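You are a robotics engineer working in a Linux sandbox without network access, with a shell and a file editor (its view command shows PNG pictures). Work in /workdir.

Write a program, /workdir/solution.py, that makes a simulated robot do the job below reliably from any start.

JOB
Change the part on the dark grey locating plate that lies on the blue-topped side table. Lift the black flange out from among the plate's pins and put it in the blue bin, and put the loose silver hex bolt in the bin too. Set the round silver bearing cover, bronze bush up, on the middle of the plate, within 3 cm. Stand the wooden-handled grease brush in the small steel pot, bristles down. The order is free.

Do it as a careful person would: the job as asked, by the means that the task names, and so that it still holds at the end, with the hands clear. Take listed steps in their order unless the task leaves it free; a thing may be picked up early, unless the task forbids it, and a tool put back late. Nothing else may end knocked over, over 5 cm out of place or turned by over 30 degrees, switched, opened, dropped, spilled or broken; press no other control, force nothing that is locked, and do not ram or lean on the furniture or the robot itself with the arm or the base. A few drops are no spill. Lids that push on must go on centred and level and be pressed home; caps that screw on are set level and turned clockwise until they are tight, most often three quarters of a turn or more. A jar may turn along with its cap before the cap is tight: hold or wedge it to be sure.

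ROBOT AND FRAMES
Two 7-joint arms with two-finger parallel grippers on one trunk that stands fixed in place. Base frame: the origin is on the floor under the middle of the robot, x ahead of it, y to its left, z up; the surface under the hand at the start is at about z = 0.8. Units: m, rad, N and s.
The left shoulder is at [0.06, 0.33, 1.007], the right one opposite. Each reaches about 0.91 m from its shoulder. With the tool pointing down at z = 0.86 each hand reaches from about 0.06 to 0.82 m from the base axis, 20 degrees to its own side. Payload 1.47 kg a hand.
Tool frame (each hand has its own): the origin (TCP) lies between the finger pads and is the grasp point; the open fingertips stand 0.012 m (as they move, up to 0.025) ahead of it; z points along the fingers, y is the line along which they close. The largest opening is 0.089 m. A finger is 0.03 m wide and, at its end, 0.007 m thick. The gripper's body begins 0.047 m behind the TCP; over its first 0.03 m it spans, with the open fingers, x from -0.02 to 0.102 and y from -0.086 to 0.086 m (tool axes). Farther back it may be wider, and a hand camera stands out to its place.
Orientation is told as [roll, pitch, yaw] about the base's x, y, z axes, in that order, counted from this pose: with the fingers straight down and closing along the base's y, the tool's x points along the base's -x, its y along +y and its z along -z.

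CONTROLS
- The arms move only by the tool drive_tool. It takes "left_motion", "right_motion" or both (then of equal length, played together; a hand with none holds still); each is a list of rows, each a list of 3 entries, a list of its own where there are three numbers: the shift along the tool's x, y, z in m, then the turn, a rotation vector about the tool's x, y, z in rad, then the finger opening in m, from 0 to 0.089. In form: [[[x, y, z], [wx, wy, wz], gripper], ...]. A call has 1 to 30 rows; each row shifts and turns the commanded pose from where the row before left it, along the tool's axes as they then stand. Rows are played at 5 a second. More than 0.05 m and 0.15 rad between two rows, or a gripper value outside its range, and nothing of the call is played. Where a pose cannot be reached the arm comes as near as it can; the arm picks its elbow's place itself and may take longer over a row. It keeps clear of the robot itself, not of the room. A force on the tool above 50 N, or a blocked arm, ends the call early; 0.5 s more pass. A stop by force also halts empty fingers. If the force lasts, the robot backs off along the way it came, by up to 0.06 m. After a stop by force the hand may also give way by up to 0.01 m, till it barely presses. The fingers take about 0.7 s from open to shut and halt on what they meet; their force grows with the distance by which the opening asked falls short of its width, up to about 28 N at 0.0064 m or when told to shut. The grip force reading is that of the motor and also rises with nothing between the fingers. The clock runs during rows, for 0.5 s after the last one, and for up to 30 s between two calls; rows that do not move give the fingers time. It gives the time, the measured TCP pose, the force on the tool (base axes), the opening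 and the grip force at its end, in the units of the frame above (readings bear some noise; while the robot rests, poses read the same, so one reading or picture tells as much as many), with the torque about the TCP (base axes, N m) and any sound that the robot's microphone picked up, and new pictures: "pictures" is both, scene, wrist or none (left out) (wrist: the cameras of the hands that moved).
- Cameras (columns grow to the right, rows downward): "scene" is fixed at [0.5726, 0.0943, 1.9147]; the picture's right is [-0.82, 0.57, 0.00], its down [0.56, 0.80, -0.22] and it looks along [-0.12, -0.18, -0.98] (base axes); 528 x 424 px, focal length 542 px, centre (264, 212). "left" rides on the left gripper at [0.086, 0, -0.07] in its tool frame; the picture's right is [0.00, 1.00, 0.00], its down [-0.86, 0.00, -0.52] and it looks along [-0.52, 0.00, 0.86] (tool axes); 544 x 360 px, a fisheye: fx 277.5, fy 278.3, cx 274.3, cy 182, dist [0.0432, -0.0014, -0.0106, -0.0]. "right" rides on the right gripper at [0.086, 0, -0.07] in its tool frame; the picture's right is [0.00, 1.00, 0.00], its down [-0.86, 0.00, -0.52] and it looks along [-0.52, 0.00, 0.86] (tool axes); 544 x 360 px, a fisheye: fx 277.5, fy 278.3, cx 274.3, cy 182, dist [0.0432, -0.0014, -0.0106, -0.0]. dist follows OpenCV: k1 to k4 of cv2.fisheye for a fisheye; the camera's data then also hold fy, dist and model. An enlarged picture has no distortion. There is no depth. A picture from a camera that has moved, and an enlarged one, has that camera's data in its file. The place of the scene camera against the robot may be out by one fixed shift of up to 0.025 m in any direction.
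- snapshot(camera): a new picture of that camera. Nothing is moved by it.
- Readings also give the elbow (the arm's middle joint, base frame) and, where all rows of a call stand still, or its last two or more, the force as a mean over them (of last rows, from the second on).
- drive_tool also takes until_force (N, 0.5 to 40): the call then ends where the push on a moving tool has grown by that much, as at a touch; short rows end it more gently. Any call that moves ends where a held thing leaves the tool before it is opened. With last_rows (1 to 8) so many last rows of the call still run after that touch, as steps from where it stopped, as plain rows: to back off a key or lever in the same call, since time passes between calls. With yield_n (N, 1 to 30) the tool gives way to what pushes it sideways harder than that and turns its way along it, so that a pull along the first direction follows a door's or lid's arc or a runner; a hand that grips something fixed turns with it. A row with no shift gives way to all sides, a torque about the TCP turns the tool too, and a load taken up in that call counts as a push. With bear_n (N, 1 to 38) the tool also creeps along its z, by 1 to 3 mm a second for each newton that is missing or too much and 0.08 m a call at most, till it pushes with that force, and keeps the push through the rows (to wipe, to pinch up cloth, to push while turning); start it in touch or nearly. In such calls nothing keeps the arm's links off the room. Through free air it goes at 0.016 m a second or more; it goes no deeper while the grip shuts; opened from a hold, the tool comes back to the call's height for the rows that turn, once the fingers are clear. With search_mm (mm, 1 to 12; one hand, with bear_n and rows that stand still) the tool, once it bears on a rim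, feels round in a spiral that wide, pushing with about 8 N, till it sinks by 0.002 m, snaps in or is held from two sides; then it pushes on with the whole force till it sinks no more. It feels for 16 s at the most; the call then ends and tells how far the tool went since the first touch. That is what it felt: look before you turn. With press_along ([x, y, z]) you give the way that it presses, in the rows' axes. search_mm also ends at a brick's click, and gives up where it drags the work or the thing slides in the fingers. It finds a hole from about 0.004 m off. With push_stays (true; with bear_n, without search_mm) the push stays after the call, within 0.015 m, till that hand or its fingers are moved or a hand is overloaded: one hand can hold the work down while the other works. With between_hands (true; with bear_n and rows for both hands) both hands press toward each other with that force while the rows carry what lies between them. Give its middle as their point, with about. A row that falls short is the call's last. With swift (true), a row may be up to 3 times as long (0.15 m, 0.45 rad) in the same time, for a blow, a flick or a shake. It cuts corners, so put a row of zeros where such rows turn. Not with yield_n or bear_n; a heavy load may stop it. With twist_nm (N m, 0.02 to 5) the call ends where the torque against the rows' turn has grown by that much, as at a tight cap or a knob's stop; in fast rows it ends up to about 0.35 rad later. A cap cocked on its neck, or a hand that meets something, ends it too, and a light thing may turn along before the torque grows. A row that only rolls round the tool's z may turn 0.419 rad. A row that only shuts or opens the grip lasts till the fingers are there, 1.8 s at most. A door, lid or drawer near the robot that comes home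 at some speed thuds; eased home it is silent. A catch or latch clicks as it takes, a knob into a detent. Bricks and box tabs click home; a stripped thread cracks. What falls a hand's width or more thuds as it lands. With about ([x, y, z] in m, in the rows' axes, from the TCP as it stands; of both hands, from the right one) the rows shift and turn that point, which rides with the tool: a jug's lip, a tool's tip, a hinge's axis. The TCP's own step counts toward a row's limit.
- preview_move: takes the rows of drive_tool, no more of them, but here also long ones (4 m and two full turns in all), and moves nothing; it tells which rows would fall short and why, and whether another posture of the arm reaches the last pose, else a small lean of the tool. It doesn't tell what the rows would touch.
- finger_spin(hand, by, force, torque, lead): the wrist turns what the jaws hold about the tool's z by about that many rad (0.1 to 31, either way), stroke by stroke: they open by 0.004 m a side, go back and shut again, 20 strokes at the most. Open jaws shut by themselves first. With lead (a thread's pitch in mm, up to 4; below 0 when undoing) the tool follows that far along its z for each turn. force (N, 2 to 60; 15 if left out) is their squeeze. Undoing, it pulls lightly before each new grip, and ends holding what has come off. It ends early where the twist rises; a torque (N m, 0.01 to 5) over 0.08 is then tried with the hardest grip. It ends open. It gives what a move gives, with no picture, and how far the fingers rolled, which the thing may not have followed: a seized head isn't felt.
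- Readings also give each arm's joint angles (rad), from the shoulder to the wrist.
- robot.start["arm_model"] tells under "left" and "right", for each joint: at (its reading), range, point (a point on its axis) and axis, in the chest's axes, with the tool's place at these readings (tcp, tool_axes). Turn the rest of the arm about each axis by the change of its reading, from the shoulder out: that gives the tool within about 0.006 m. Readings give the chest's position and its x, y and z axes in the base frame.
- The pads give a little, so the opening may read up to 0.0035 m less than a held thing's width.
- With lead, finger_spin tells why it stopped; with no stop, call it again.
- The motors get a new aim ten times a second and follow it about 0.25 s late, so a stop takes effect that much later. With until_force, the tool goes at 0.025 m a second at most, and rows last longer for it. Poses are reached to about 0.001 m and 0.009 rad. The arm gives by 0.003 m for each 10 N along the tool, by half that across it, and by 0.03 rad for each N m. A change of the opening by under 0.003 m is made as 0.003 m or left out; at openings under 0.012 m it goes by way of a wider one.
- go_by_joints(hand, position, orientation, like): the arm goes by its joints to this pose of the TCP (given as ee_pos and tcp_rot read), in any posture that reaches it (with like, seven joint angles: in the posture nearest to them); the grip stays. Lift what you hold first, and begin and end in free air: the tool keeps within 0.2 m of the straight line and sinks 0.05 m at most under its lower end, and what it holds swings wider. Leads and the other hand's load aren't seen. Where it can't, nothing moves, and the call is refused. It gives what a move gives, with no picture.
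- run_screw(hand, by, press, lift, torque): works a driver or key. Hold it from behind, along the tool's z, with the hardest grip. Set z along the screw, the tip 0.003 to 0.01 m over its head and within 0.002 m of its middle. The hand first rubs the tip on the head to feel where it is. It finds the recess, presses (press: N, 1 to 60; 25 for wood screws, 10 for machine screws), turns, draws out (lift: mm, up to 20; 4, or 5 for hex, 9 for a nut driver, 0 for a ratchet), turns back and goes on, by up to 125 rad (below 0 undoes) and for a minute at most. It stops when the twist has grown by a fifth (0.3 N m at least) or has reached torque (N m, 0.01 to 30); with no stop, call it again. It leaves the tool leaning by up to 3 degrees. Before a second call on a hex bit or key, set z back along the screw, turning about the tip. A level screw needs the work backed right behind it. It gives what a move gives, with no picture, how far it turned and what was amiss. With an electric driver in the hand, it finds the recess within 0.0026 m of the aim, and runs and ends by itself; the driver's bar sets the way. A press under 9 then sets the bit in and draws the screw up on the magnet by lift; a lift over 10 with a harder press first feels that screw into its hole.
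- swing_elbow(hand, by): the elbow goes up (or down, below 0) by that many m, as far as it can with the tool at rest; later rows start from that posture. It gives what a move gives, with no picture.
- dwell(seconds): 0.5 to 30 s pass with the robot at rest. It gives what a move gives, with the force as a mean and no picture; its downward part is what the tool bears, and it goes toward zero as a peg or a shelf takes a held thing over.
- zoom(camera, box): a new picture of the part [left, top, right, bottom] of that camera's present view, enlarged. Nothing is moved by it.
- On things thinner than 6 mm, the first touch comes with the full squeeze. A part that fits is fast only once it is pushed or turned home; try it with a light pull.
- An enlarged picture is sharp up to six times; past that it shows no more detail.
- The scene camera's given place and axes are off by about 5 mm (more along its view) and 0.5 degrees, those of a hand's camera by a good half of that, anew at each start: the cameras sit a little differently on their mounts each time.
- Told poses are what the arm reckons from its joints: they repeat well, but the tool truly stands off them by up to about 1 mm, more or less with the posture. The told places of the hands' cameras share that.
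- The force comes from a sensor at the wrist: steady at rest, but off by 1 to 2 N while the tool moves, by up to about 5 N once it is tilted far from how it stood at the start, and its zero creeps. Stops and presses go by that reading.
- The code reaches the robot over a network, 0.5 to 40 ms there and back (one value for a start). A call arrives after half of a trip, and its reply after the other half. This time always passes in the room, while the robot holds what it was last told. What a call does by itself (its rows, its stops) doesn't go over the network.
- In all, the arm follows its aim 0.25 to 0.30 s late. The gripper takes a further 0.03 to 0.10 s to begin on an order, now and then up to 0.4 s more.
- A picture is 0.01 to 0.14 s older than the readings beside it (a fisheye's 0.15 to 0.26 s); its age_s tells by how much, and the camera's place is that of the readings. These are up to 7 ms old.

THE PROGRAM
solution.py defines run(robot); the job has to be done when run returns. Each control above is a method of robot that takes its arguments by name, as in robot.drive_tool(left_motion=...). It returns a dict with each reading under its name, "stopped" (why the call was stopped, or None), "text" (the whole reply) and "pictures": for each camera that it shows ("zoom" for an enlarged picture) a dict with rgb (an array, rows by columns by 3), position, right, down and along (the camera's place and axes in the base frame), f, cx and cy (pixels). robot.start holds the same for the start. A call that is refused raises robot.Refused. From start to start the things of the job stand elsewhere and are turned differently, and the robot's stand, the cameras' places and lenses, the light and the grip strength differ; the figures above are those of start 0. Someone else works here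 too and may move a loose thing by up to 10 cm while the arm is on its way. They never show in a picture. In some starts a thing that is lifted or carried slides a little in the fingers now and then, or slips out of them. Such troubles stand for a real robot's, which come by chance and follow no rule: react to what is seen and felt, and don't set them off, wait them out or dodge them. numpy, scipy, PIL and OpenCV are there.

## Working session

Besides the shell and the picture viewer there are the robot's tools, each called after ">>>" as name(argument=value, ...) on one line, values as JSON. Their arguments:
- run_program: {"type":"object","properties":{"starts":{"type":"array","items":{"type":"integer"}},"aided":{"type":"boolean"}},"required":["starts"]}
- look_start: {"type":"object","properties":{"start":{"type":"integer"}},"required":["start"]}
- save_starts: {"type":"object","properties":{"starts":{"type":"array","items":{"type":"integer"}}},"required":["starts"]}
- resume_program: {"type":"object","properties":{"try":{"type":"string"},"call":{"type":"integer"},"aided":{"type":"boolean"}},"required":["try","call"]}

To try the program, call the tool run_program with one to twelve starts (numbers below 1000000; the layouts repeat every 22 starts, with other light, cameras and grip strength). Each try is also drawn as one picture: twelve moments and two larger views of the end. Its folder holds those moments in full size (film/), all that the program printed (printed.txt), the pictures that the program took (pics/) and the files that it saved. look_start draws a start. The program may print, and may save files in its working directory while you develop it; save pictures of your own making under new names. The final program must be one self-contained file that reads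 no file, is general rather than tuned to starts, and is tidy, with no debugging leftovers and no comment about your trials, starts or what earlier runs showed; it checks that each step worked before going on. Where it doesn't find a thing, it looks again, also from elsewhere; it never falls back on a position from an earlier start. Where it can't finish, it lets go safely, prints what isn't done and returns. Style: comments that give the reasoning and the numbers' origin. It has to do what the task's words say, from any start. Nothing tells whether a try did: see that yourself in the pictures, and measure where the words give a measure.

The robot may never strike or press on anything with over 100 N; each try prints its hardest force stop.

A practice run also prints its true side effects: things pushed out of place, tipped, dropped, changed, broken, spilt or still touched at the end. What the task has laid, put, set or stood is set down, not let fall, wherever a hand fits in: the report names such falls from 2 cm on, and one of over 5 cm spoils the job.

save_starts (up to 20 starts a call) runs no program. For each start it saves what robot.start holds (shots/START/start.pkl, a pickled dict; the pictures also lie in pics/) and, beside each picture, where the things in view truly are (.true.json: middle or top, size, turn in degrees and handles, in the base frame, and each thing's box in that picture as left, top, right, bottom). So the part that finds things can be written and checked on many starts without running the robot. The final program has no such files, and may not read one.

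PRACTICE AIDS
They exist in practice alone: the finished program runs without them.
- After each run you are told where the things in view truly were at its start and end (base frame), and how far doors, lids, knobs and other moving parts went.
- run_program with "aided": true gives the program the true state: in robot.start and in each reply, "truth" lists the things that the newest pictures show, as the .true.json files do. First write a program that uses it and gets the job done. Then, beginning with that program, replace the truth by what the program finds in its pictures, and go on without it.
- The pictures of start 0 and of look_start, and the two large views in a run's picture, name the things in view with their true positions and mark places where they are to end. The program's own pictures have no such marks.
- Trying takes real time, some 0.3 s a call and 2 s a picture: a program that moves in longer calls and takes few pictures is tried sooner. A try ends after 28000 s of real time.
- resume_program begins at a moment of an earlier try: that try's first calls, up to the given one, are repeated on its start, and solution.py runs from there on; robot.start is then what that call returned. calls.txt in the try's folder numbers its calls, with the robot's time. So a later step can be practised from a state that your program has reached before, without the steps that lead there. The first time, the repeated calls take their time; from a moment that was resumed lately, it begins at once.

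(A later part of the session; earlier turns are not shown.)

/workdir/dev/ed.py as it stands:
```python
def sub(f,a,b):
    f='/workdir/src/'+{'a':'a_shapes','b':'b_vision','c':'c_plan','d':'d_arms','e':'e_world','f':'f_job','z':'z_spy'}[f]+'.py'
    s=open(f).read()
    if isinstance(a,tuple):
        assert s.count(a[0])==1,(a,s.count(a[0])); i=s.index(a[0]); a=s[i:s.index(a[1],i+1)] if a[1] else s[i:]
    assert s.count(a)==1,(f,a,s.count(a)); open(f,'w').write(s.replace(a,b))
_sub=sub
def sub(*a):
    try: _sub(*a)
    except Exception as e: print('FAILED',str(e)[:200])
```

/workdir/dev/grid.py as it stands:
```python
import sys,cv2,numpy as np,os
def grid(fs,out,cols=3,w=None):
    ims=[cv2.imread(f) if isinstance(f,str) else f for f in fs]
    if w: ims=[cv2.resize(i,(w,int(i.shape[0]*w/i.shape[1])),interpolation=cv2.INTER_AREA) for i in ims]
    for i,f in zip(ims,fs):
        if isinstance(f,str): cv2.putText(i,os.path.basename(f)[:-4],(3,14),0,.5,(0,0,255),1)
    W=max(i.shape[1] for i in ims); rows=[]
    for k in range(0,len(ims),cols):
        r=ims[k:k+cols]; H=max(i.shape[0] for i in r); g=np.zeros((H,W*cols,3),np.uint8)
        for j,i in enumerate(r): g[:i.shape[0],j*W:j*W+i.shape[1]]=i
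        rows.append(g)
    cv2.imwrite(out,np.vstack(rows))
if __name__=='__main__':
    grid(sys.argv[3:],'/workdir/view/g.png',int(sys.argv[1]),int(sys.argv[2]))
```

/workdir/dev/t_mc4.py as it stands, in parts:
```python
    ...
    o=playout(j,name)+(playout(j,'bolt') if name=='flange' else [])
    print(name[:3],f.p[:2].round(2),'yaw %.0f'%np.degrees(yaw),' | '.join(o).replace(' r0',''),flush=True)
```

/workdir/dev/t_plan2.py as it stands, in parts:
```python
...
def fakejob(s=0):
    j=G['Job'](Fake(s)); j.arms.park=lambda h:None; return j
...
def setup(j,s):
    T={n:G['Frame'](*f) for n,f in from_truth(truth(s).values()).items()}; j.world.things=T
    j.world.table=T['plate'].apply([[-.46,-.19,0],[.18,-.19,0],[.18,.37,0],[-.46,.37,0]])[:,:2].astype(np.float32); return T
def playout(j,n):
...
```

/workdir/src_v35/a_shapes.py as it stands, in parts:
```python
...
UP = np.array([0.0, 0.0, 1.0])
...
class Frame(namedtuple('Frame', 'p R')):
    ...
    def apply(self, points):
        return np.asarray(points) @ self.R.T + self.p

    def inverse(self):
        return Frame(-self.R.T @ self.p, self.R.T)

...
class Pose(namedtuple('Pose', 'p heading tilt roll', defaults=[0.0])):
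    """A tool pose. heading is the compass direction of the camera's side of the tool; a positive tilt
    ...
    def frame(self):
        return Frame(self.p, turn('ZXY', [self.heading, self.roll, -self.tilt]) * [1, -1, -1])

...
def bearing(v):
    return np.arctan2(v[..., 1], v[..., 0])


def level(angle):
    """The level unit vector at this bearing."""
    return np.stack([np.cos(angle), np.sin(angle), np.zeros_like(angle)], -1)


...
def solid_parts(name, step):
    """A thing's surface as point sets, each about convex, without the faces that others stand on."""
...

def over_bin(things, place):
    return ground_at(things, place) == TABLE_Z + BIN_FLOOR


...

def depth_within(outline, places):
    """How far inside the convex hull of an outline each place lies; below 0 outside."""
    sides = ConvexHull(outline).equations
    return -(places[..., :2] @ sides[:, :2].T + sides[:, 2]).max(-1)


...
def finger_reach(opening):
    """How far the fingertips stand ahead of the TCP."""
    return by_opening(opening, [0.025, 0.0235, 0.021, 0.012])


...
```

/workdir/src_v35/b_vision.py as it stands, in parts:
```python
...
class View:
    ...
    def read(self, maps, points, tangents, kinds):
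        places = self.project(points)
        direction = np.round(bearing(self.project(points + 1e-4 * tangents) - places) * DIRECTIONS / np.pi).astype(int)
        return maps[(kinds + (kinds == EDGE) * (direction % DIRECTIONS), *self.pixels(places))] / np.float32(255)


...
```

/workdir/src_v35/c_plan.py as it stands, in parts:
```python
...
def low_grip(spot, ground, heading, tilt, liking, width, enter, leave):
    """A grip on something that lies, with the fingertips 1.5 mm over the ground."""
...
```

```bash
cd /workdir && cat src/b_vision.py | sed -n 1,467p
```

```text
# ---------------------------------------------------------------------------
# Seeing. Each thing has marks: places on or beside it where a picture should show an edge
# or a colour. Its pose is the one whose marks, projected into the picture, fit best.
# ---------------------------------------------------------------------------

BLUE, GREY, WARM, DARK, BLACK, BRIGHT, EDGE = range(7)      # kinds of mark
WORK_MIDDLE, WORK_REACH = np.array([0.6, 0, TABLE_Z]), 0.45     # the square ahead that the arms can work in
DIRECTIONS = 8                              # edges are told apart by direction in this many steps
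STEEP = np.sin(np.radians(35))              # seen flatter than this, a thing has the room behind it, not the table
# Blur and grain cost a right match about a quarter of its fit. Stray edges give a wrong one less than
# CHANCE; one that overlaps the right one shares some of its edges and may pass FOUND, but not SURE.
CHANCE, FOUND, SURE = 0.3, 0.45, 0.6

Marks = namedtuple('Marks', 'points tangents kinds weights')


class Match(namedtuple('Match', 'frame fit seen')):
    """fit is about 0.1 by chance and 1 for a perfect match; seen is the share of the marks in view."""

    @property
    def merit(self):
        return self.fit * np.sqrt(self.seen)


NO_MATCH = Match(None, 0.0, 0.0)


def ramp(x, zero, one):
    return np.clip((x - zero) / (one - zero), 0, 1)


def log_colours(rgb, floor=8):
    """In logarithms, light and colour cast are mere offsets. The floor calms the grain in the dark."""
    return np.log(cv2.GaussianBlur(rgb.astype(np.float32), (0, 0), 0.7) + floor)


def table_colour(picture):
    """The table top's colour as this camera renders it."""
    view = View(picture, 0)
    ahead = block((0.3, -0.2, TABLE_Z), (0.9, 0.25, TABLE_Z), 0.005)
    logs = log_colours(picture['rgb'])[view.pixels(view.project(ahead[view.shows(ahead)]))]
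    logs = logs[logs[:, 1] > np.log(60)]
    blueness = logs[:, 2] - logs[:, 0]
    # Straight ahead of the robot, about a third is greyer than the top (plate, arms) and a seventh is bluer (bin).
    guess = np.percentile(blueness, 57)
    for _ in range(3):
        top = np.abs(blueness - guess) < 0.06
        guess = np.median(blueness[top])
    return np.median(logs[top], axis=0)


class View:
    """A picture, with a map for each kind of mark that tells from 0 to 255 how well a pixel suits it."""

    def __init__(self, picture, table, robot_parts=(), error=STILL):
        self.picture = picture
        axes = np.array([picture[key] for key in ('right', 'down', 'along')]).T
        self.camera = Frame(np.array(picture['position']), axes) @ error
        logs = log_colours(picture['rgb']) - table
        # Against the table top the bin is 0.2 to 0.8 bluer; steel is 0.2 less blue, wood and bronze 0.55 or more.
        blueness = logs[..., 2] - logs[..., 0]
        # A glare on steel, burnt out to white, has lost the colour cast and must not pass for wood.
        warm = ramp(blueness, -0.36, -0.48) * ramp(picture['rgb'][..., 2].astype(np.float32), 240, 215)
        # Blackened steel is about 0.6 darker than the top, the flange's bore about 1.5.
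        dark, black = ramp(logs[..., 1], -0.2, -0.9), ramp(logs[..., 1], -0.8, -1.5)
        # Where bare steel mirrors the room it is about 0.5 brighter than the plate round it.
        around = log_colours(cv2.medianBlur(picture['rgb'], 61)) - table    # twice as wide as the bolt ever shows
        bright = ramp((logs - around)[..., 1], 0.1, 0.3)
        colours = [ramp(blueness, 0.1, 0.25), ramp(blueness, -0.06, -0.15) - warm, warm, dark, black, bright]
        self.maps = [(255 * m).astype(np.uint8) for m in colours + self._edges()]
        self.covered = np.pad(np.zeros(np.subtract(blueness.shape, 4), np.uint8), 2, constant_values=1)
        self.cover(robot_parts)

    def cover(self, parts):
        """Mark what these convex parts hide."""
        self.softened = {}
        for part in parts:
            ahead = part[(part - self.camera.p) @ self.camera.axis > 0.005]
            if len(ahead):
                outline = cv2.convexHull(self.project(ahead).astype(np.int32))
                cv2.fillConvexPoly(self.covered, outline, 1)
                cv2.polylines(self.covered, [outline], True, 1, 5)

    def _edges(self):
        logs = log_colours(self.picture['rgb'], 25)
        dx, dy = cv2.Sobel(logs, -1, 1, 0), cv2.Sobel(logs, -1, 0, 1)
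        # With doubled angles an edge counts alike whichever of its sides is the brighter one.
        doubled, power = ((dy - 1j * dx) ** 2).sum(2), (dx ** 2 + dy ** 2).sum(2) + 1e-9
        strength = np.sqrt(power)
        # Any edge well above the grain comes near 1 along its crest.
        crest = strength / (cv2.dilate(strength, np.ones((5, 5))) + 3 * np.median(strength))
        return [crest * np.clip((doubled * np.complex64(np.exp(-2j * np.pi * k / DIRECTIONS))).real / power, 0, 1) ** 2
                for k in range(DIRECTIONS)]

    def project(self, points):
        lens = self.picture
        x, y, z = np.moveaxis((points - self.camera.p) @ self.camera.R, -1, 0)
        if lens.get('model') == 'fisheye':
            aside = np.hypot(x, y) + 1e-9
            angle = np.minimum(np.arctan2(aside, z), 1.5)
            scale = angle * np.polyval([*lens['dist'][::-1], 1], angle ** 2) / aside
        else:
            scale = 1 / np.maximum(z, 1e-3)
        return np.stack([lens['cx'] + lens['f'] * scale * x, lens['cy'] + lens.get('fy', lens['f']) * scale * y], -1)

    def soften(self, slack, place):
        """The maps, widened so that a mark near this place still scores when it is off by slack."""
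        n = int(round(min(12, slack * self.picture['f'] / np.linalg.norm(place - self.camera.p))))
        if n not in self.softened:
            disc = cv2.getStructuringElement(cv2.MORPH_ELLIPSE, (2 * n + 1, 2 * n + 1))
            maps = np.array([cv2.GaussianBlur(cv2.dilate(m, disc) if kind >= EDGE else m, (0, 0), 0.4 + 0.5 * n)
                             for kind, m in enumerate(self.maps)])
            # What the robot hides, or lies outside the picture, speaks neither for nor against a pose.
            maps[:EDGE, self.covered > 0], maps[EDGE:, self.covered > 0] = 128, 50
            self.softened[n] = maps
        return self.softened[n]

    def pixels(self, places):
        rows, columns = self.covered.shape
        return np.clip(places[..., 1], 0, rows - 1).astype(int), np.clip(places[..., 0], 0, columns - 1).astype(int)

    def shows(self, points):
        return self.covered[self.pixels(self.project(points))] == 0

    def read(self, maps, points, tangents, kinds):
        places = self.project(points)
        direction = np.round(bearing(self.project(points + 1e-4 * tangents) - places) * DIRECTIONS / np.pi).astype(int)
        return maps[(kinds + (kinds == EDGE) * (direction % DIRECTIONS), *self.pixels(places))] / np.float32(255)


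def ring(radius, z, x=0.0, y=0.0):
    angles = np.linspace(0, 2 * np.pi, 32, endpoint=False)
    return radius * level(angles) + [x, y, z], level(angles + np.pi / 2)


def lines(*paths, step=0.005):
    """Points and tangents along paths of straight pieces."""
    pieces = [spaced(a, b, step) for path in paths for a, b in zip(path, path[1:])]
    return np.vstack([(p[1:] + p[:-1]) / 2 for p in pieces]), np.vstack([unit(p[1:] - p[:-1]) for p in pieces])


def rectangle(half, grow, z):
    x, y = np.add(half, grow)
    return lines([(x, y, z), (-x, y, z), (-x, -y, z), (x, -y, z), (x, y, z)], step=0.015)


def flanks(profile, eye, angle=np.pi / 2):
    """Two lines along a round thing, this far round from the side that faces the eye."""
    return lines(*[[r * level(bearing(eye) + side) + z * UP for r, z in profile] for side in (angle, -angle)])


def plate_marks():
    """A grey rectangle with three dark pins."""
    groups = [(EDGE, 4, rectangle(PLATE_HALF, 0, PLATE_TOP)),
              (GREY, 2, rectangle(PLATE_HALF, -0.01, PLATE_TOP)), (GREY, -2, rectangle(PLATE_HALF, 0.012, 0.007))]
    for x, y in PINS:
        groups += [(EDGE, 0.5, ring(0.025, 0.034, x, y)),
                   (DARK, 1, ring(0.016, 0.0445, x, y)), (DARK, -1, ring(0.036, 0.034, x, y))]
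    return groups


def bin_marks():
    """A blue box. From straight above, only the ledge and the side walls' front ends tell front from back."""
    (x, y), top, lip = BIN_HALF, BIN_TOP, BIN_LIP

    def rim(grow):
        side = np.array([(-x - grow, y + grow, lip), (-x - grow, y + grow, top), (x + grow, y + grow, top)])
        return lines([*side, *(side[::-1] * [1, -1, 1]), side[0]], step=0.01)

    def front_ends(*path):
        return lines(*[[(a - x, side * (y - b), top) for a, b in path] for side in (1, -1)], step=0.002)

    ledge = lines([(x - BIN_LEDGE, side * (y - BIN_LEDGE), top - BIN_LEDGE) for side in (1, -1)])
    return [(EDGE, 5, rim(0)), (EDGE, 1, ledge), (EDGE, 1, front_ends((0, 0.002), (0, BIN_LEDGE))),
            (EDGE, 2, rectangle(BIN_FOOT, 0, 0)), (EDGE, 1, rectangle(BIN_FOOT, -0.002, BIN_FLOOR)),
            (BLUE, 3, rim(-0.003)), (BLUE, 1, front_ends((0.002, 0.003), (0.002, 0.009))), (BLUE, -3, rim(0.008)),
            (BLUE, 1, rectangle(BIN_FOOT, -0.015, BIN_FLOOR)), (BLUE, -3, rectangle(BIN_FOOT, 0.012, 0))]


def bolt_colour(places):
    """The kind of mark that tells the bolt from the ground at these places: the plate is grey too."""
    return np.where(places[..., 2] > TABLE_Z + PLATE_TOP - 0.001, BRIGHT, GREY)


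def standing_bolt_marks(colour):
    """On its head, the bolt mirrors the room in the two faces that look up, and else the ground."""
    return [(EDGE, 2, ring(0.005, 0.048)), (EDGE, 2, ring(0.0084, 0.008)), (EDGE, 1, ring(0.005, 0.008)),
            (colour, 2, ring(0.003, 0.048)), (colour, 2, ring(0.0068, 0.008)),
            (colour, -2, ring(0.009, 0.048)), (colour, -3, ring(0.013, 0.008))]


def lying_bolt_marks(colour, eye):
    """The bolt lies with its x up and its tip 3 mm down. It stands out only where it mirrors the room: on the
    head's top, on the next face if seen from aside, and on the shank in a band half way round toward the eye."""
    def band(path, step):
        path = np.array(path) @ turn('z', bearing(eye) / 2).T
        return lines(path - np.outer(path[:, 2] / 0.048, [0.003, 0, 0]), step=step)

    def faces(path, step):
        angles = (0, np.copysign(np.pi / 3, bearing(eye))) if abs(bearing(eye)) > np.pi / 6 else (0,)
        return lines(*[np.array(path) @ turn('z', angle).T for angle in angles], step=step)

    head = [(0.008, y, z) for y, z in ((-0.0046, 0.008), (-0.0046, 0), (0.0046, 0), (0.0046, 0.008))]
    shank = [(0.003, y, z) for y, z in ((-0.004, 0.01), (-0.004, 0.048), (0.004, 0.048), (0.004, 0.01))]
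    around = [(0.005, y, z) for y, z in ((0.009, 0.012), (0.009, 0.054), (-0.009, 0.054), (-0.009, 0.012))]
    behind = [(0.005, y, z) for y, z in ((0.013, 0.008), (0.008, -0.007), (-0.008, -0.007), (-0.013, 0.008))]
    # Unlike the table's pale edging, it does not run on past its ends.
    beyond = lines([(0.005, 0, -0.02), (0.005, 0, -0.008)], [(0.002, 0, 0.056), (0.002, 0, 0.068)], step=0.002)
    return [(EDGE, 2, faces(head, 0.002)), (EDGE, 3, band(shank, 0.003)),
            (colour, 1.5, faces([(0.008, -0.004, 0.004), (0.008, 0.004, 0.004)], 0.001)),
            (colour, 3, band([(0.005, 0, 0.01), (0.005, 0, 0.047)], 0.002)),
            (colour, -3, band(around, 0.003)), (colour, -1.5, lines(behind, step=0.003)), (colour, -1.5, beyond)]


def side_marks(name, eye):
    """A flange or cover that shows its side or its underside. It lies in its own shadow, so darkness tells little."""
    profile = PROFILE[name]
    edges = [(EDGE, 2, ring(*profile[1])), (EDGE, 2, ring(*profile[2])),
             (EDGE, 2, flanks(profile[3:5], eye)), (EDGE, 1, ring(*profile[4]))]
    if name == 'cover':
        return edges + [(EDGE, 1, flanks(profile[5:7], eye)), (EDGE, 1, ring(*profile[6])),
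                        (WARM, 2, flanks(profile[5:7], eye, 0.4)), (WARM, -2, flanks(profile[3:5], eye, 0.4))]
    return edges + [(EDGE, 1, ring(*profile[0])), (EDGE, 1, ring(*profile[-1])),
                    (DARK, 1, ring(0.047, 0)), (DARK, 1, ring(0.047, 0.012)), (DARK, -1, ring(0.07, 0.006))]


def mark_groups(name, eye):
    """(kind, weight, points and tangents) in the thing's frame. The plainer a feature shows, the more it weighs.
    Each colour also has marks of opposite weight where it must not be, so that a bare surface scores nothing."""
    if name == 'plate':
        return plate_marks()
    if name == 'bin':
        return bin_marks()
    if name == 'flange':                    # a dark bore in a bright hub, which unlike the cover's is not bronze
        dark = BLACK if np.linalg.norm(eye) < 0.3 else DARK         # right under a hand, both are in its shadow
        return [(EDGE, 2, ring(0.0125, 0.065)), (EDGE, 2, ring(0.02, 0.065)), (EDGE, 3, ring(0.056, 0.012)),
                (dark, 2, ring(0.008, 0.065)), (dark, -2, ring(0.016, 0.065)), (WARM, -3, ring(0.014, 0.065))]
    if name == 'cover':                     # with the bronze bush up
        return [(EDGE, 3, ring(0.042, 0.008)), (EDGE, 1.5, ring(0.0155, 0.044)), (EDGE, 1.5, ring(0.0105, 0.044)),
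                (WARM, 3, ring(0.013, 0.044)), (WARM, -3, ring(0.034, 0.008))]
    profile = PROFILE[name]
    if name == 'pot':
        # Its outside mirrors the table, which leaves the rim and, from above, the grey inside to go by.
        rim, sides = [(EDGE, 3, ring(0.0255, 0.08)), (EDGE, 3, ring(0.0228, 0.08))], flanks(profile[1:3], eye)
        if unit(eye - 0.08 * UP)[2] < STEEP:
            return rim + [(EDGE, 6, sides)]
        return rim + [(EDGE, 1, sides), (GREY, 2, ring(0.019, 0.08)), (GREY, -2, ring(0.032, 0.08))]
    # On the brush, the steel ferrule between warm bristles and warm handle tells which end is which.
    bristles, ferrule, handle = [flanks(part, eye, 0.4) for part in (profile[1:3], profile[2:4], profile[3:6])]
    around = flanks([(0, -0.008), (0.018, 0), (0.015, 0.165), (0, 0.173)], eye)
    return [(EDGE, 3, flanks(profile[1:-1], eye)), *[(EDGE, 1, ring(r, z)) for r, z in profile[1:4]],
            (WARM, 1.5, bristles), (WARM, -1.5, ferrule), (WARM, 3, handle), (WARM, -3, around)]


def inside(name, points, grow):
    """Which points, in the thing's frame, lie within it once it is grown by that much."""
    x, y, z = np.moveaxis(points, -1, 0)

    def within(profile, radius):
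        radii, heights = np.array(profile).T
        widest = np.maximum if grow > 0 else np.minimum
        return radius < widest(*[np.interp(z + dz, heights, radii, -1, -1) for dz in (grow, -grow)]) + grow

    if name in PROFILE:
        return within(PROFILE[name], np.hypot(x, y))
    half = PLATE_HALF if name == 'plate' else BIN_HALF
    out = np.maximum(np.abs(x) - half[0], np.abs(y) - half[1])
    if name == 'plate':
        nearest_pin = np.min([np.hypot(x - px, y - py) for px, py in PINS], axis=0)
        return (out < grow) & (z < PLATE_TOP - 0.001) | within(PIN_PROFILE, nearest_pin)
    out = out + (BIN_HALF[0] - BIN_FOOT[0]) * (1 - z / BIN_TOP)
    top = np.where((x < 0) & (np.abs(y) < half[1] - BIN_LEDGE - grow), BIN_LIP, BIN_TOP)
    return (out < grow) & (out > -BIN_WALL - abs(grow)) & (z < top + grow)


def in_the_way(name, points, eye, grow, stretch=(0.003, 0.25)):
    """Whether the thing lies on this stretch of the line from each point to the eye, all in its frame."""
    steps = np.arange(*stretch, 0.003)[:, None, None]
    return inside(name, points + steps * unit(eye - points), grow).any(0)


def hidden_by(others, points, eye):
    hidden = np.zeros(len(points), bool)
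    for name, frame in others.items():
        hidden |= in_the_way(name, frame.inverse().apply(points), frame.inverse().apply(eye), 0.003)
    return hidden


def gather(groups):
    return Marks(*map(np.concatenate, zip(*[
        (points, tangents, np.full(len(points), kind), np.full(len(points), weight / len(points)))
        for kind, weight, (points, tangents) in groups])))


def marks_of(name, thing, eye):
    """The marks that the thing itself leaves in sight of the eye, weighted so that a perfect match scores 1."""
    eye = thing.inverse().apply(eye)
    lying_bolt = name == 'bolt' and not is_upright(thing)
    if name == 'bolt':
        colour = bolt_colour(thing.p)
        marks = gather(lying_bolt_marks(colour, eye) if lying_bolt else standing_bolt_marks(colour))
    else:
        from_side = toppled(name, thing) or (name in ON_SIDE and eye[2] < 0)
        marks = gather((side_marks if from_side else mark_groups)(name, eye))
    # A mark beside the thing is also of no use with the thing behind it.
    beside = ~inside(name, marks.points, 0.002) & (marks.weights < 0)
    keep = ~(beside & in_the_way(name, marks.points, eye, 0.001, (-0.15, 0)))
    if not lying_bolt:                      # whose marks all face the eye
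        keep &= ~in_the_way(name, marks.points, eye, -0.0007)
    points, tangents, kinds, weights = [field[keep] for field in marks]
    return Marks(thing.apply(points), tangents @ thing.R.T, kinds, weights / max(weights.clip(0).sum(), 1e-9))


def resting(name, place, yaw, things, lean):
    """The thing as it stands, leans or lies at this place on the table, on the plate or in the bin."""
    place = np.array([place[0], place[1], ground_at(things, place)])
    if not lean:
        return Frame(place, turn('z', yaw))
    height = LYING.get(name, max(r * np.sin(lean) - z * np.cos(lean) for r, z in PROFILE[name]))
    foot = place + height * UP - PROFILE[name][-1][1] / 2 * np.sin(lean) * level(yaw)
    return Frame(foot, turn('z', yaw + np.pi) @ turn('y', -lean))


def sweep(view, name, centre, reach, others, lean):
    """The likeliest resting poses on a grid round the centre, by the marks that show from above."""
    model = resting(name, (0, 0), 0.0, {}, lean)
    lever = lever_of(name, model)
    step = max(round(lever / 20, 3), 0.002)                     # about a fortieth of its length
    turns = 1 if not lever else 36 if lever < 0.03 else 72      # each moves its ends by about two steps
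    marks = marks_of(name, model, 100 * UP)
    points, tangents = marks.points - TABLE_Z * UP, marks.tangents
    n, pad = int(reach / step), int(np.hypot(*points[:, :2].T).max() / step) + 1
    grid = np.moveaxis(np.mgrid[-n - pad:n + pad + 1, -n - pad:n + pad + 1], 0, -1) * step + centre[:2]
    grid = np.dstack([grid, ground_at(supports(name, others), grid)])
    maps = view.soften(0.8 * step, grid[n + pad, n + pad])

    # With the picture redrawn from above at a mark's height, moving the thing is a mere shift.
    @lru_cache(None)
    def from_above(height, kind, direction):
        kind = bolt_colour(grid) if name == 'bolt' and kind == GREY else kind
        return view.read(maps, grid + height * step * UP, level(direction * np.pi / DIRECTIONS), kind)

    best, best_yaw = np.full((2 * n + 1,) * 2, -1, np.float32), np.zeros((2 * n + 1,) * 2)
    for yaw in np.linspace(0, 2 * np.pi, turns, endpoint=False):
        cells = np.round(points @ turn('z', yaw).T / step).astype(int) + [pad, pad, 0]
        directions = np.round((bearing(tangents) + yaw) * DIRECTIONS / np.pi) % DIRECTIONS * (marks.kinds == EDGE)
        score = sum(np.float32(weight) * from_above(height, kind, direction)[i:i + 2 * n + 1, j:j + 2 * n + 1]
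                    for (i, j, height), kind, direction, weight in zip(cells, marks.kinds, directions, marks.weights))
        best_yaw[score > best] = yaw
        best = np.maximum(best, score)
    peaks = np.argwhere(best == cv2.dilate(best, np.ones((9, 9))))
    peaks = peaks[np.argsort(-best[tuple(peaks.T)])[:150]]
    places = grid[tuple((peaks + pad).T)]
    clear = ~hidden_by(others, places + points[:, 2].max() * UP, view.camera.p)
    return [(place, best_yaw[i, j]) for place, (i, j) in zip(places[clear], peaks[clear])]


def align(view, marks, pivot, shifts, turns):
    """The small motion that makes the marks fit best, and their score then. shifts and turns (about
    the pivot) are vectors that say in which ways, and by about how much, they may be off. Each round
    tries a cloud of motions and draws the next cloud round the best fifth, on ever sharper maps."""
    moves = np.array([[*shift, 0, 0, 0] for shift in shifts] + [[0, 0, 0, *spin] for spin in turns])

    def scores(amounts, slack):
        twists = amounts @ moves
        spins = Rotation.from_rotvec(-twists[:, 3:]).as_matrix()
        points = (marks.points - pivot) @ spins + pivot + twists[:, None, :3]
        return view.read(view.soften(slack, pivot), points, marks.tangents @ spins, marks.kinds) @ marks.weights

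    mean, spread, random = np.zeros(len(moves)), np.eye(len(moves)), np.random.default_rng(0)
    for slack in np.geomspace(np.linalg.norm(shifts[0]) / 2, 0.0003, 4 + len(moves)):
        amounts = random.multivariate_normal(mean, spread, 40 * len(moves))
        # A slight pull toward the first guess settles what the picture leaves open.
        order = np.argsort(0.002 * (amounts ** 2).sum(1) - scores(amounts, slack))
        best = amounts[order[:len(order) // 5]]
        mean, spread = best.mean(0), (best - mean).T @ (best - mean) / len(best) + 0.05 * spread
    twist = mean @ moves
    spin = Rotation.from_rotvec(twist[3:]).as_matrix()
    return Frame(pivot + twist[:3] - spin @ pivot, spin), float(scores(mean[None], 0.0008)[0])


def refine(view, name, frame, shifts, turns, others):
    """The best match near a pose, by those marks that nothing hides."""
    marks = marks_of(name, frame, view.camera.p)
    clear = ~hidden_by(others, marks.points, view.camera.p) & view.shows(marks.points)
    marks = Marks(*[field[clear] for field in marks])
    for colour in range(EDGE):              # with part of the marks hidden, a plain surface must still score nothing
        wanted, unwanted = [(marks.kinds == colour) & (sign * marks.weights > 0) for sign in (1, -1)]
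        marks.weights[wanted] *= min(1, -marks.weights[unwanted].sum() / (marks.weights[wanted].sum() + 1e-9))
    seen = marks.weights.clip(0).sum()
    if seen < 0.1:
        return Match(frame, 0.0, seen)
    motion, score = align(view, marks, middle(name, frame), shifts, turns)
    return Match(motion @ frame, score / seen, seen)


def refine_resting(view, name, frame, others, off=0.004):
    """The best match among poses that slide and turn on the ground."""
    slides, lever = off * np.eye(3)[:2], lever_of(name, frame)
    match = refine(view, name, frame, slides, [off / lever * UP] if lever else [], others)
    sight = unit(view.camera.p - middle(name, frame))
    if name not in ON_SIDE or match.seen < 0.7 or sight[2] < STEEP:
        return match
    # After a fall these two may lean on something. The picture leaves their distance open; the ground settles it.
    leaning = refine(view, name, match.frame, 0.006 * np.eye(3), 0.15 * match.frame.R.T[:2], others)
    if leaning.fit < max(SURE, match.fit + 0.06):       # with more freedom, stray edges fit better too
        return match
    body = leaning.frame.apply(np.vstack(solid_parts(name, 0.003)))
    lift = (ground_at(others, body) - body[:, 2]).max()
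    return leaning._replace(frame=Frame(leaning.frame.p + lift * sight / sight[2], leaning.frame.R))


def search(view, name, centre, reach, others, more_leans=()):
    """The best match within reach of the centre, among poses that lean in the usual way or by one of these angles."""
    matches = []
    for lean in [*LEANS.get(name, [0]), *more_leans]:
        two_ended = name == 'bin' or (name == 'bolt' and lean)      # from above, their two ends look much alike
        matches += [refine_resting(view, name, resting(name, place, yaw + end, supports(name, others), lean), others)
                    for place, yaw in sweep(view, name, centre, reach, others, lean)[:8]
                    for end in ((0, np.pi) if two_ended else (0,))]
    # The flange's hub looks much like the pot, and the cover's rim like the bolt, but no thing lies within another.
    for other, thing in supports(name, others).items():
        if other != 'bin':
            matches = [match for match in matches
                       if not inside(other, middle(name, thing.inverse() @ match.frame), 0.002)]
    if not matches:
        return NO_MATCH
    return refine_resting(view, name, max(matches, key=lambda match: match.merit).frame, others, 0.002)


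def camera_error(view, outline, guess, about):
    """The motion, in the camera's own frame, from its told place to its true one. It is found
    from where an outline shows whose place is known; guess is about where it seems to be moved."""
    motion = guess
    for off in (0.005, 0.002, 0.001):
        marks = gather([(EDGE, 1, (motion.apply(outline[0]), outline[1]))])
        shifts = off * view.camera.R.T * [[1], [1], [2]]            # the task says: more along its view
        motion = align(view, marks, marks.points.mean(0), shifts, [0.005 * about])[0] @ motion
    return view.camera.inverse() @ motion.inverse() @ view.camera


def finger_outline(tool):
    """The edges of the fully open fingers that their camera sees against the room."""
    pad = [(-0.014, 0.0448, -0.023), (-0.014, 0.0448, 0.01), (0.012, 0.0448, 0.01)]
    back = [(0.013, 0.0474, 0.0118), (0.013, 0.0537, 0.0118), (0.013, 0.0547, -0.026)]
    link = [(0.013, 0.063, -0.039), (0.013, 0.0706, -0.047)]
    paths = [tool.apply(np.multiply(path, [1, side, 1])) for path in (pad, back, link) for side in (1, -1)]
    return lines(*paths, step=0.001)


def edges_of(things, eye):
    """The edges that these things show to the eye, as points and tangents."""
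    marks = Marks(*map(np.concatenate, zip(*[marks_of(name, frame, eye) for name, frame in things.items()])))
    return marks.points[marks.kinds == EDGE], marks.tangents[marks.kinds == EDGE]


def table_outline(view):
    """The convex outline of the largest patch of the table's colour at the table's height."""
    grid = np.moveaxis(np.mgrid[0.1:1.2:0.004, -0.6:0.6:0.004], 0, -1)
    points = np.dstack([grid, np.full(grid.shape[:2], TABLE_Z)])
    maps = view.soften(0.002, WORK_MIDDLE)
    blue, grey, warm, dark = [view.read(maps, points, UP, kind) for kind in (BLUE, GREY, WARM, DARK)]
    bare = (blue + grey + warm < 0.5) & (dark < 0.4)
    bare = cv2.morphologyEx(bare.astype(np.uint8), cv2.MORPH_OPEN, np.ones((5, 5)))
    _, labels, sizes, _ = cv2.connectedComponentsWithStats(bare)
    return cv2.convexHull(grid[labels == 1 + np.argmax(sizes[1:, cv2.CC_STAT_AREA])].astype(np.float32))[:, 0]
```

```bash
cd /workdir && ls runs/035_start190 runs/035_start190/film | head -40; sed -n 55,80p runs/035_start190/calls.txt | cut -c1-200; cat dev/data.py
```

```text
runs/035_start190:
calls.txt
film
film.png
pics
printed.txt
solution.py

runs/035_start190/film:
00_0s.png
01_30s.png
02_49s.png
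03_81s.png
04_105s.png
05_127s.png
06_153s.png
07_189s.png
08_225s.png
09_283s.png
10_337s.png
11_391s.png
55 92.4 s zoom
56 99.5 s preview_move
57 105.4 s drive_tool
58 105.5 s snapshot
59 110.2 s drive_tool
60 110.2 s snapshot
61 114.0 s drive_tool
62 114.0 s snapshot
63 116.1 s drive_tool
64 119.0 s drive_tool
65 120.2 s drive_tool
66 126.0 s drive_tool
67 126.8 s go_by_joints
68 126.8 s zoom
69 126.8 s zoom
70 126.8 s zoom
71 126.8 s zoom
72 133.9 s zoom
73 133.9 s zoom
74 133.9 s zoom
75 134.0 s zoom
76 140.3 s preview_move
77 145.3 s drive_tool
78 145.3 s snapshot
79 149.7 s drive_tool
80 149.8 s snapshot
import sys,glob,os; sys.path.insert(0,'/workdir/dev')
from common import *
from grid import grid
def src(*names):
    g={}
    for n in names: exec(compile(open(f'/workdir/src/{n}.py').read(),n,'exec'),g)
    return g
S=src('a_shapes'); globals().update({k:v for k,v in S.items() if not k.startswith('__')})
NAMES={'dark drive flange':'flange','parts bin':'bin','hex bolt':'bolt','bearing cover':'cover','dark locating plate':'plate','grease brush':'brush','brush pot':'pot'}
def from_truth(tr):
    T={}
    for t in tr:
        if t['name'] not in NAMES or 'centre' not in t: continue
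        n=NAMES[t['name']]; c=np.array(t['centre']); yaw=np.radians(t['yaw']+90)
        if n in('plate','bin'): T[n]=Frame(np.array([c[0],c[1],.8]),turn('z',yaw))
        elif n in ('brush','bolt'):
            R=turn('z',yaw)@turn('y',-np.pi/2); T[n]=Frame(c-R[:,2]*PROFILE[n][-1][1]/2,R)
        else: T[n]=Frame(c-UP*(.03 if n=='cover' else PROFILE[n][-1][1])/2,np.eye(3))
    return T
RUNS=sorted(os.path.basename(p) for p in glob.glob('/workdir/runs/006*'))
```

```bash
cd /workdir && python -c "
from PIL import Image
im=Image.open('runs/035_start190/film/11_391s.png'); print(im.size)
" ; ls runs/035_start190/pics | sed -n 1,200p | tr '\n' ' '
cat > dev/t_mc5.py <<'E'
# Monte Carlo: bolt landing places; which have no plan?
from t_plan2 import *
g=G; j=fakejob(); rng=np.random.default_rng(int(sys.argv[1])); N=int(sys.argv[2]); mode=sys.argv[3] if len(sys.argv)>3 else 'bin'
n=0;bad=0;t0=time.time(); cache={}
while n<N and time.time()-t0<540:
    s=int(rng.integers(22))
    if s not in cache:
        T=setup(j,s)
        if len(T)<7: T=setup(j,s+22)
        if len(T)<7: cache[s]=None; continue
        playout(j,'flange'); cache[s]=(dict(T),j.world.table)
    if not cache[s]: continue
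    T=j.world.things=dict(cache[s][0]); j.world.table=cache[s][1]; b0=T.pop('bolt')
    yaw=rng.uniform(-np.pi,np.pi)
    if mode=='bin': p=T['bin'].apply([rng.uniform(-.17,.17),rng.uniform(-.125,.125),0])
    else:
        p=g['middle']('bolt',b0); p=p+rng.uniform()**2*(T['bin'].p-p)+rng.normal(0,.05,3)
    f=g['resting']('bolt',p,yaw,T,np.pi/2); P=f.apply(np.vstack(solid_parts('bolt',.004)))
    if g['gap_to'](T,P).min()<.003 or np.ptp(g['ground_at'](T,P))>0 or g['over_bin'](T,f.p) or g['depth_within'](j.world.table,P).min()<0: continue
    T['bolt']=f; n+=1; j.staged=set(); rel=T['bin'].inverse()@f
    o=playout(j,'bolt'); no='NOPLAN' in o[-1] or '*' in o[-1]; bad+=no
    if no or '-v' in sys.argv: print(s,g['middle']('bolt',f)[:2].round(3),'yaw %.0f'%np.degrees(yaw),'rel',g['middle']('bolt',rel)[:2].round(3),'%.0f'%np.degrees(g['bearing'](rel.axis)),'binyaw %.0f'%np.degrees(g['yaw_of']('bin',T['bin'])),' | '.join(o).replace(' r0',''),flush=True)
print('bad',bad,'of',n,'%.0fs'%(time.time()-t0))
E
cd dev; (python t_mc5.py 1 150 bin > /tmp/mc1.txt 2>&1 & python t_mc5.py 2 150 way > /tmp/mc2.txt 2>&1; wait); cat /tmp/mc1.txt /tmp/mc2.txt
```

```text
(640, 400)
000_left.json 000_left.png 000_right.json 000_right.png 000_scene.json 000_scene.png 009_zoom.json 009_zoom.png 010_zoom.json 010_zoom.png 011_zoom.json 011_zoom.png 012_zoom.json 012_zoom.png 015_right.json 015_right.png 019_zoom.json 019_zoom.png 020_zoom.json 020_zoom.png 021_zoom.json 021_zoom.png 022_zoom.json 022_zoom.png 027_right.json 027_right.png 029_right.json 029_right.png 032_right.json 032_right.png 036_right.json 036_right.png 041_right.json 041_right.png 044_right.json 044_right.png 045_zoom.json 045_zoom.png 046_zoom.json 046_zoom.png 047_zoom.json 047_zoom.png 048_zoom.json 048_zoom.png 050_right.json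 050_right.png 051_zoom.json 051_zoom.png 052_zoom.json 052_zoom.png 053_zoom.json 053_zoom.png 054_zoom.json 054_zoom.png 063_zoom.json 063_zoom.png 064_zoom.json 064_zoom.png 065_zoom.json 065_zoom.png 066_zoom.json 066_zoom.png 071_left.json 071_left.png 073_left.json 073_left.png 076_left.json 076_left.png 084_zoom.json 084_zoom.png 085_zoom.json 085_zoom.png 086_zoom.json 086_zoom.png 087_zoom.json 087_zoom.png 088_zoom.json 088_zoom.png 090_zoom.json 090_zoom.png 091_zoom.json 091_zoom.png 092_zoom.json 092_zoom.png 096_right.json 096_right.png 098_right.json 098_right.png 101_right.json 101_right.png 105_right.json 105_right.png 108_right.json 108_right.png 110_right.json 110_right.png 113_right.json 113_right.png 118_right.json 118_right.png 120_right.json 120_right.png 122_right.json 122_right.png 130_zoom.json 130_zoom.png 131_zoom.json 131_zoom.png 132_zoom.json 132_zoom.png 133_zoom.json 133_zoom.png 138_left.json 138_left.png 140_left.json 140_left.png 142_left.json 142_left.png 146_left.json 146_left.png 154_zoom.json 154_zoom.png 155_zoom.json 155_zoom.png 156_zoom.json 156_zoom.png 157_zoom.json 157_zoom.png 161_left.json 161_left.png 163_left.json 163_left.png 165_left.json 165_left.png 168_left.json 168_left.png 176_zoom.json 176_zoom.png 177_zoom.json 177_zoom.png 178_zoom.json 178_zoom.png 179_zoom.json 179_zoom.png 183_right.json 183_right.png 185_right.json 185_right.png 187_right.json 187_right.png 191_right.json 191_right.png 195_right.json 195_right.png 196_zoom.json 196_zoom.png 197_zoom.json 197_zoom.png 198_zoom.json 198_zoom.png 199_zoom.json 199_zoom.png 201_right.json 201_right.png 204_right.json 204_right.png 209_zoom.json 209_zoom.png 210_zoom.json 210_zoom.png 211_zoom.json 211_zoom.png 212_zoom.json 212_zoom.png 216_right.json 216_right.png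 222_zoom.json 222_zoom.png 223_zoom.json 223_zoom.png 224_zoom.json 224_zoom.png 225_zoom.json 225_zoom.png 226_zoom.json 226_zoom.png 227_zoom.json 227_zoom.png 228_zoom.json 228_zoom.png 229_zoom.json 229_zoom.png 230_zoom.json 230_zoom.png 231_zoom.json 231_zoom.png 232_zoom.json 232_zoom.png 233_zoom.json 233_zoom.png 15 [0.471 0.005] yaw 28 rel [0.16  0.069] 138 binyaw -110 bolt NOPLAN
1 [0.556 0.053] yaw 92 rel [-0.148 -0.083] 16 binyaw 76 bolt NOPLAN
21 [0.729 0.16 ] yaw 97 rel [ 0.153 -0.068] 94 binyaw 3 bolt NOPLAN
19 [0.393 0.14 ] yaw 29 rel [-0.044 -0.096] 25 binyaw 4 bolt NOPLAN
13 [0.393 0.081] yaw 170 rel [0.072 0.093] -6 binyaw 176 bolt NOPLAN
0 [0.543 0.086] yaw 92 rel [ 0.143 -0.021] 96 binyaw -4 bolt NOPLAN
21 [0.724 0.142] yaw 138 rel [ 0.147 -0.086] 135 binyaw 3 bolt NOPLAN
13 [0.495 0.256] yaw -5 rel [-0.018 -0.088] 179 binyaw 176 bolt NOPLAN
16 [0.363 0.041] yaw 153 rel [ 0.136 -0.   ] -101 binyaw -106 bolt NOPLAN
1 [0.539 0.044] yaw 109 rel [-0.161 -0.069] 33 binyaw 76 bolt NOPLAN
1 [0.617 0.257] yaw -88 rel [ 0.065 -0.094] -164 binyaw 76 bolt NOPLAN
17 [0.419 0.222] yaw 98 rel [ 0.133 -0.043] -93 binyaw -169 bolt NOPLAN
1 [0.584 0.099] yaw 103 rel [-0.097 -0.099] 27 binyaw 76 bolt NOPLAN
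0 [0.414 0.217] yaw -25 rel [0.006 0.1  ] -21 binyaw -4 bolt NOPLAN
11 [0.477 0.054] yaw 121 rel [ 0.068 -0.093] 169 binyaw -48 bolt NOPLAN
bad 15 of 147 543s
9 [0.479 0.001] yaw -50 rel [-0.143 -0.054] -115 binyaw 65 bolt NOPLAN
3 [0.396 0.073] yaw 124 rel [0.145 0.013] -119 binyaw -117 bolt NOPLAN
0 [0.409 0.029] yaw 177 rel [ 0.014 -0.087] -179 binyaw -4 bolt NOPLAN
2 [0.451 0.015] yaw -142 rel [0.045 0.099] 30 binyaw -172 bolt NOPLAN
17 [0.555 0.114] yaw 17 rel [0.02  0.088] -174 binyaw -169 bolt NOPLAN
bad 5 of 150 525s
```

```bash
cd /workdir/dev && cat > t_case.py <<'E'
from t_plan2 import *
import re
g=G; j=fakejob(); cache={}
cases=[(14,.422,.039,-102+90+180)]
for l in open('/tmp/mc1.txt').read().split('\n')+open('/tmp/mc2.txt').read().split('\n'):
    m=re.match(r'(\d+) \[\s*(\S+)\s+(\S+?)\s*\] yaw (\S+)',l)
    if m: cases.append((int(m[1]),float(m[2]),float(m[3]),float(m[4])))
for s,x,y,yaw in cases:
    if s not in cache:
        T=setup(j,s)
        if len(T)<7: T=setup(j,s+22)
        playout(j,'flange'); playout(j,'cover'); playout(j,'brush'); cache[s]=(dict(T),j.world.table)
    T=j.world.things=dict(cache[s][0]); j.world.table=cache[s][1]; T.pop('bolt')
    f=g['resting']('bolt',(x,y),np.radians(yaw),T,np.pi/2); H=g['HeightMap'](T); T['bolt']=f; rel=T['bin'].inverse()@f
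    R=[]
    for gr in g['grips']('bolt',f,T):
        room=H.room(g['coming_in'](gr),gr.poses)[0]
        if room>0: R.append((round(np.degrees(g['wrap'](gr.poses.heading[0]))),round(np.degrees(gr.poses.tilt)),round(gr.width*1000),round(room*1000),''.join(h[0] for h,sh in j.arms.shoulders.items() if np.isfinite(g['strain'](sh,H,gr.poses)[0]))))
    print(s,x,y,'rel',g['middle']('bolt',rel)[:2].round(3),'%.0f'%np.degrees(g['bearing'](rel.axis)),len(R),sorted(set(R),key=lambda r:(-len(r[4]),-r[3]))[:4],playout(j,'bolt'),flush=True)
E
python t_case.py
```

```text
14 0.422 0.039 rel [-0.052  0.096] 18 0 [] ['bolt NOPLAN']
15 0.471 0.005 rel [0.16  0.069] 138 0 [] ['bolt NOPLAN']
1 0.556 0.053 rel [-0.148 -0.083] 16 0 [] ['bolt NOPLAN']
21 0.729 0.16 rel [ 0.153 -0.068] 94 19 [(175, 45, 48, 14, ''), (-5, -30, 48, 14, ''), (7, -30, 48, 10, ''), (-173, 45, 48, 10, '')] ['bolt NOPLAN']
19 0.393 0.14 rel [-0.044 -0.096] 25 0 [] ['bolt NOPLAN']
13 0.393 0.081 rel [0.072 0.093] -6 0 [] ['bolt NOPLAN']
0 0.543 0.086 rel [ 0.144 -0.021] 96 3 [(-178, 45, 48, 2, ''), (-178, 15, 48, 2, ''), (170, 45, 48, 2, '')] ['bolt NOPLAN']
21 0.724 0.142 rel [ 0.147 -0.086] 135 36 [(-42, -20, 15, 20, ''), (138, 45, 15, 20, ''), (-42, -30, 15, 20, ''), (153, 45, 10, 14, '')] ['bolt NOPLAN']
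13 0.495 0.256 rel [-0.018 -0.088] 179 0 [] ['bolt NOPLAN']
16 0.363 0.041 rel [ 0.136 -0.   ] -101 0 [] ['bolt NOPLAN']
1 0.539 0.044 rel [-0.161 -0.069] 33 0 [] ['bolt NOPLAN']
1 0.617 0.257 rel [ 0.064 -0.093] -164 0 [] ['bolt NOPLAN']
17 0.419 0.222 rel [ 0.133 -0.043] -93 0 [] ['bolt NOPLAN']
1 0.584 0.099 rel [-0.097 -0.099] 27 0 [] ['bolt NOPLAN']
0 0.414 0.217 rel [0.006 0.101] -21 1 [(-103, 45, 48, 2, 'l')] ['bol* l 2 h257 t45 r0>20 h40 t45 r0', 'bol l 20 h310 t0 r0>10 h-10 t0 r0 x-70']
11 0.477 0.054 rel [ 0.069 -0.093] 169 0 [] ['bolt NOPLAN']
9 0.479 0.001 rel [-0.143 -0.055] -115 0 [] ['bolt NOPLAN']
3 0.396 0.073 rel [0.145 0.013] -119 0 [] ['bolt NOPLAN']
0 0.409 0.029 rel [ 0.014 -0.087] -179 0 [] ['bolt NOPLAN']
2 0.451 0.015 rel [0.044 0.099] 30 0 [] ['bolt NOPLAN']
17 0.555 0.114 rel [0.02  0.089] -174 0 [] ['bolt NOPLAN']
```

View /workdir/runs/035_start190/film/11_391s.png

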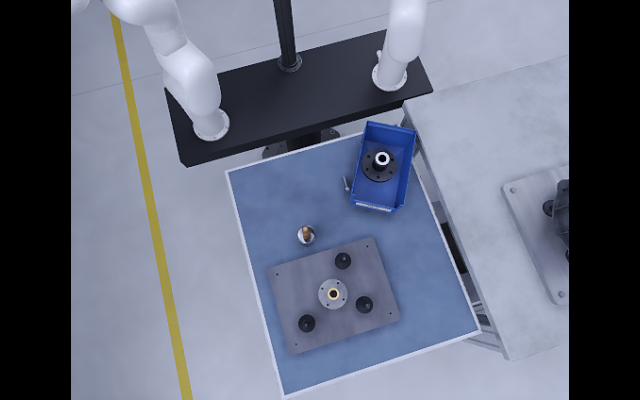

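```bash
cd /workdir/dev && cat > t_mc6.py <<'E'
# bolt near the bin's wall: share with any pick, by gap and angle
from t_plan2 import *
import collections
g=G; j=fakejob(); rng=np.random.default_rng(1); t0=time.time(); tab=collections.defaultdict(list); cnt=0
for s in range(int(sys.argv[1]),22,2):
    T=setup(j,s)
    if len(T)<7: T=setup(j,s+22)
    if len(T)<7: continue
    T['flange']=g['resting']('flange',T['bin'].apply([.035,0,0]),0,T,0); T['cover']=g['resting']('cover',T['plate'].p,0,T,0)
    T['brush']=g['Frame'](T['pot'].p+[0,0,.004],np.eye(3)); T.pop('bolt'); H=g['HeightMap'](T)
    for gap in (0,.006,.012,.02):
      for ang in (0,15,30,45,70):
        for k in range(200):
            ax,sg=rng.integers(2),rng.choice([-1,1]); half=g['BIN_FOOT']
            a=np.radians(ang+rng.uniform(-7,7))*rng.choice([-1,1])+rng.choice([0,np.pi])+(np.pi/2 if ax==0 else 0)
            f=g['resting']('bolt',(0,0),a,{},np.pi/2); P=f.apply(np.vstack(solid_parts('bolt',.004)))
            p=np.zeros(3); p[1-ax]=rng.uniform(-1,1)*half[1-ax]; p[ax]=sg*(half[ax]+gap-(sg*P[:,ax]).min())
            f=g['resting']('bolt',T['bin'].apply(p),a+g['yaw_of']('bin',T['bin']),{},np.pi/2); P=f.apply(np.vstack(solid_parts('bolt',.004)))
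            O={n:v for n,v in T.items() if n!='bin'}
            if g['gap_to'](O,P).min()>.003 and (g['ground_at'](O,P)==.8).all() and g['depth_within'](j.world.table,P).min()>0.03: break
        ok=False; cnt=0
        for gr in g['grips']('bolt',f,O):
            cnt+=1
            if g['rank'](j.arms.shoulders,H,g['coming_in'](gr),gr.poses,0.): ok=True; break
        print(s,gap,ang,int(ok),cnt,g['middle']('bolt',f)[:2].round(3),p.round(3)[:2],flush=True)
E
cat > mc6.sh <<'E'
(python t_mc6.py 0 > /tmp/m0.txt & python t_mc6.py 1 > /tmp/m1.txt; wait)
cat /tmp/m0.txt /tmp/m1.txt | awk '{k=$2" "$3; n[k]++; o[k]+=$4; if($5>m)m=$5} END{for(k in n) print k, o[k]"/"n[k]; print "grips",m}' | sort -k1,1g -k2,2g | paste - - - - -
E
time sh mc6.sh
```

```text
grips 340	0 0 6/21	0 15 3/21	0 30 4/21	0 45 11/21
0 70 19/21	0.006 0 1/21	0.006 15 3/21	0.006 30 5/21	0.006 45 16/21
0.006 70 19/21	0.012 0 2/21	0.012 15 7/21	0.012 30 10/21	0.012 45 19/21
0.012 70 21/21	0.02 0 19/21	0.02 15 18/21	0.02 30 21/21	0.02 45 20/21
0.02 70 20/21				
real	3m31.843s
user	6m32.265s
sys	0m0.322s
```

```bash
cd /workdir/dev && python - <<'E'
from ed import sub
sub('c',("        shank = thing.apply([0, 0, 0.029])","def coming_in"),'''        yield from shank_grips(thing, ground)
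        yield from end_to_end_grips(thing, ground)


''')
sub('c',"def grips(name, thing, things):",'''def shank_grips(bolt, ground):
    """Grips across a bolt that lies."""
    for heading, tilt in product(bearing(bolt.axis) + [0, np.pi], np.radians([-30, -20, -10, 0, 15, 30, 45])):
        # Askew, the fingers open wider and swing the bolt into line as they close.
        for skew, enter in product(np.radians([-45, -30, -15, 0, 15, 30, 45]), (0.038, 0.024)):
            yield low_grip(bolt.apply([0, 0, 0.029]), ground, heading + skew, tilt,
                           0.3 * (enter - 0.038) - 0.008 * abs(tilt) - 0.012 * abs(skew),
                           0.01, round(enter + 0.03 * abs(skew), 3), 0.021)
        # By head or tip, for a bolt whose other end lies against or on something. The width is between the two.
        for station in (0.004, 0.044):
            yield low_grip(bolt.apply([0, 0, station]), ground, heading, tilt,
                           -0.012 - 0.008 * abs(tilt), 0.015, 0.038, 0.028)


def end_to_end_grips(bolt, ground):
    """Grips for a bolt that lies close along a wall, where no finger fits behind it. The pads
    may be off its line or askew, as long as they cover the upper 3 mm of its tip and as much of its head."""
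    ends = bolt.apply([[0, 0, 0], [0, 0, 0.048]]) * [1, 1, 0] + (ground + 0.007) * UP
    for side, skew, tilt, aside in product((-np.pi / 2, np.pi / 2), np.radians(np.arange(-30, 31, 7.5)),
                                           np.radians([-30, -22, -10, 0, 12, 45, 60]), np.arange(-3, 4) * 0.004):
        heading = bearing(bolt.axis) + side + skew
        liking = -0.006 - 0.006 * abs(tilt) - 0.012 * abs(skew) - 0.2 * abs(aside)
        grip = low_grip(ends.mean(0) + aside * level(heading), ground, heading, tilt, liking, 0.048, 0.068, 0.058)
        x, _, z = Pose(grip.poses.p[0], heading, tilt).frame.inverse().apply(ends).T
        if np.abs(x).max() < 0.014 and z.max() < finger_reach(grip.width):
            yield grip


def grips(name, thing, things):''')
E
time sh mc6.sh
```

```text
grips 460	0 0 7/21	0 15 4/21	0 30 4/21	0 45 11/21
0 70 19/21	0.006 0 5/21	0.006 15 6/21	0.006 30 6/21	0.006 45 16/21
0.006 70 19/21	0.012 0 16/21	0.012 15 19/21	0.012 30 16/21	0.012 45 19/21
0.012 70 21/21	0.02 0 19/21	0.02 15 20/21	0.02 30 21/21	0.02 45 20/21
0.02 70 20/21				
real	4m46.672s
user	8m41.376s
sys	0m0.332s
```

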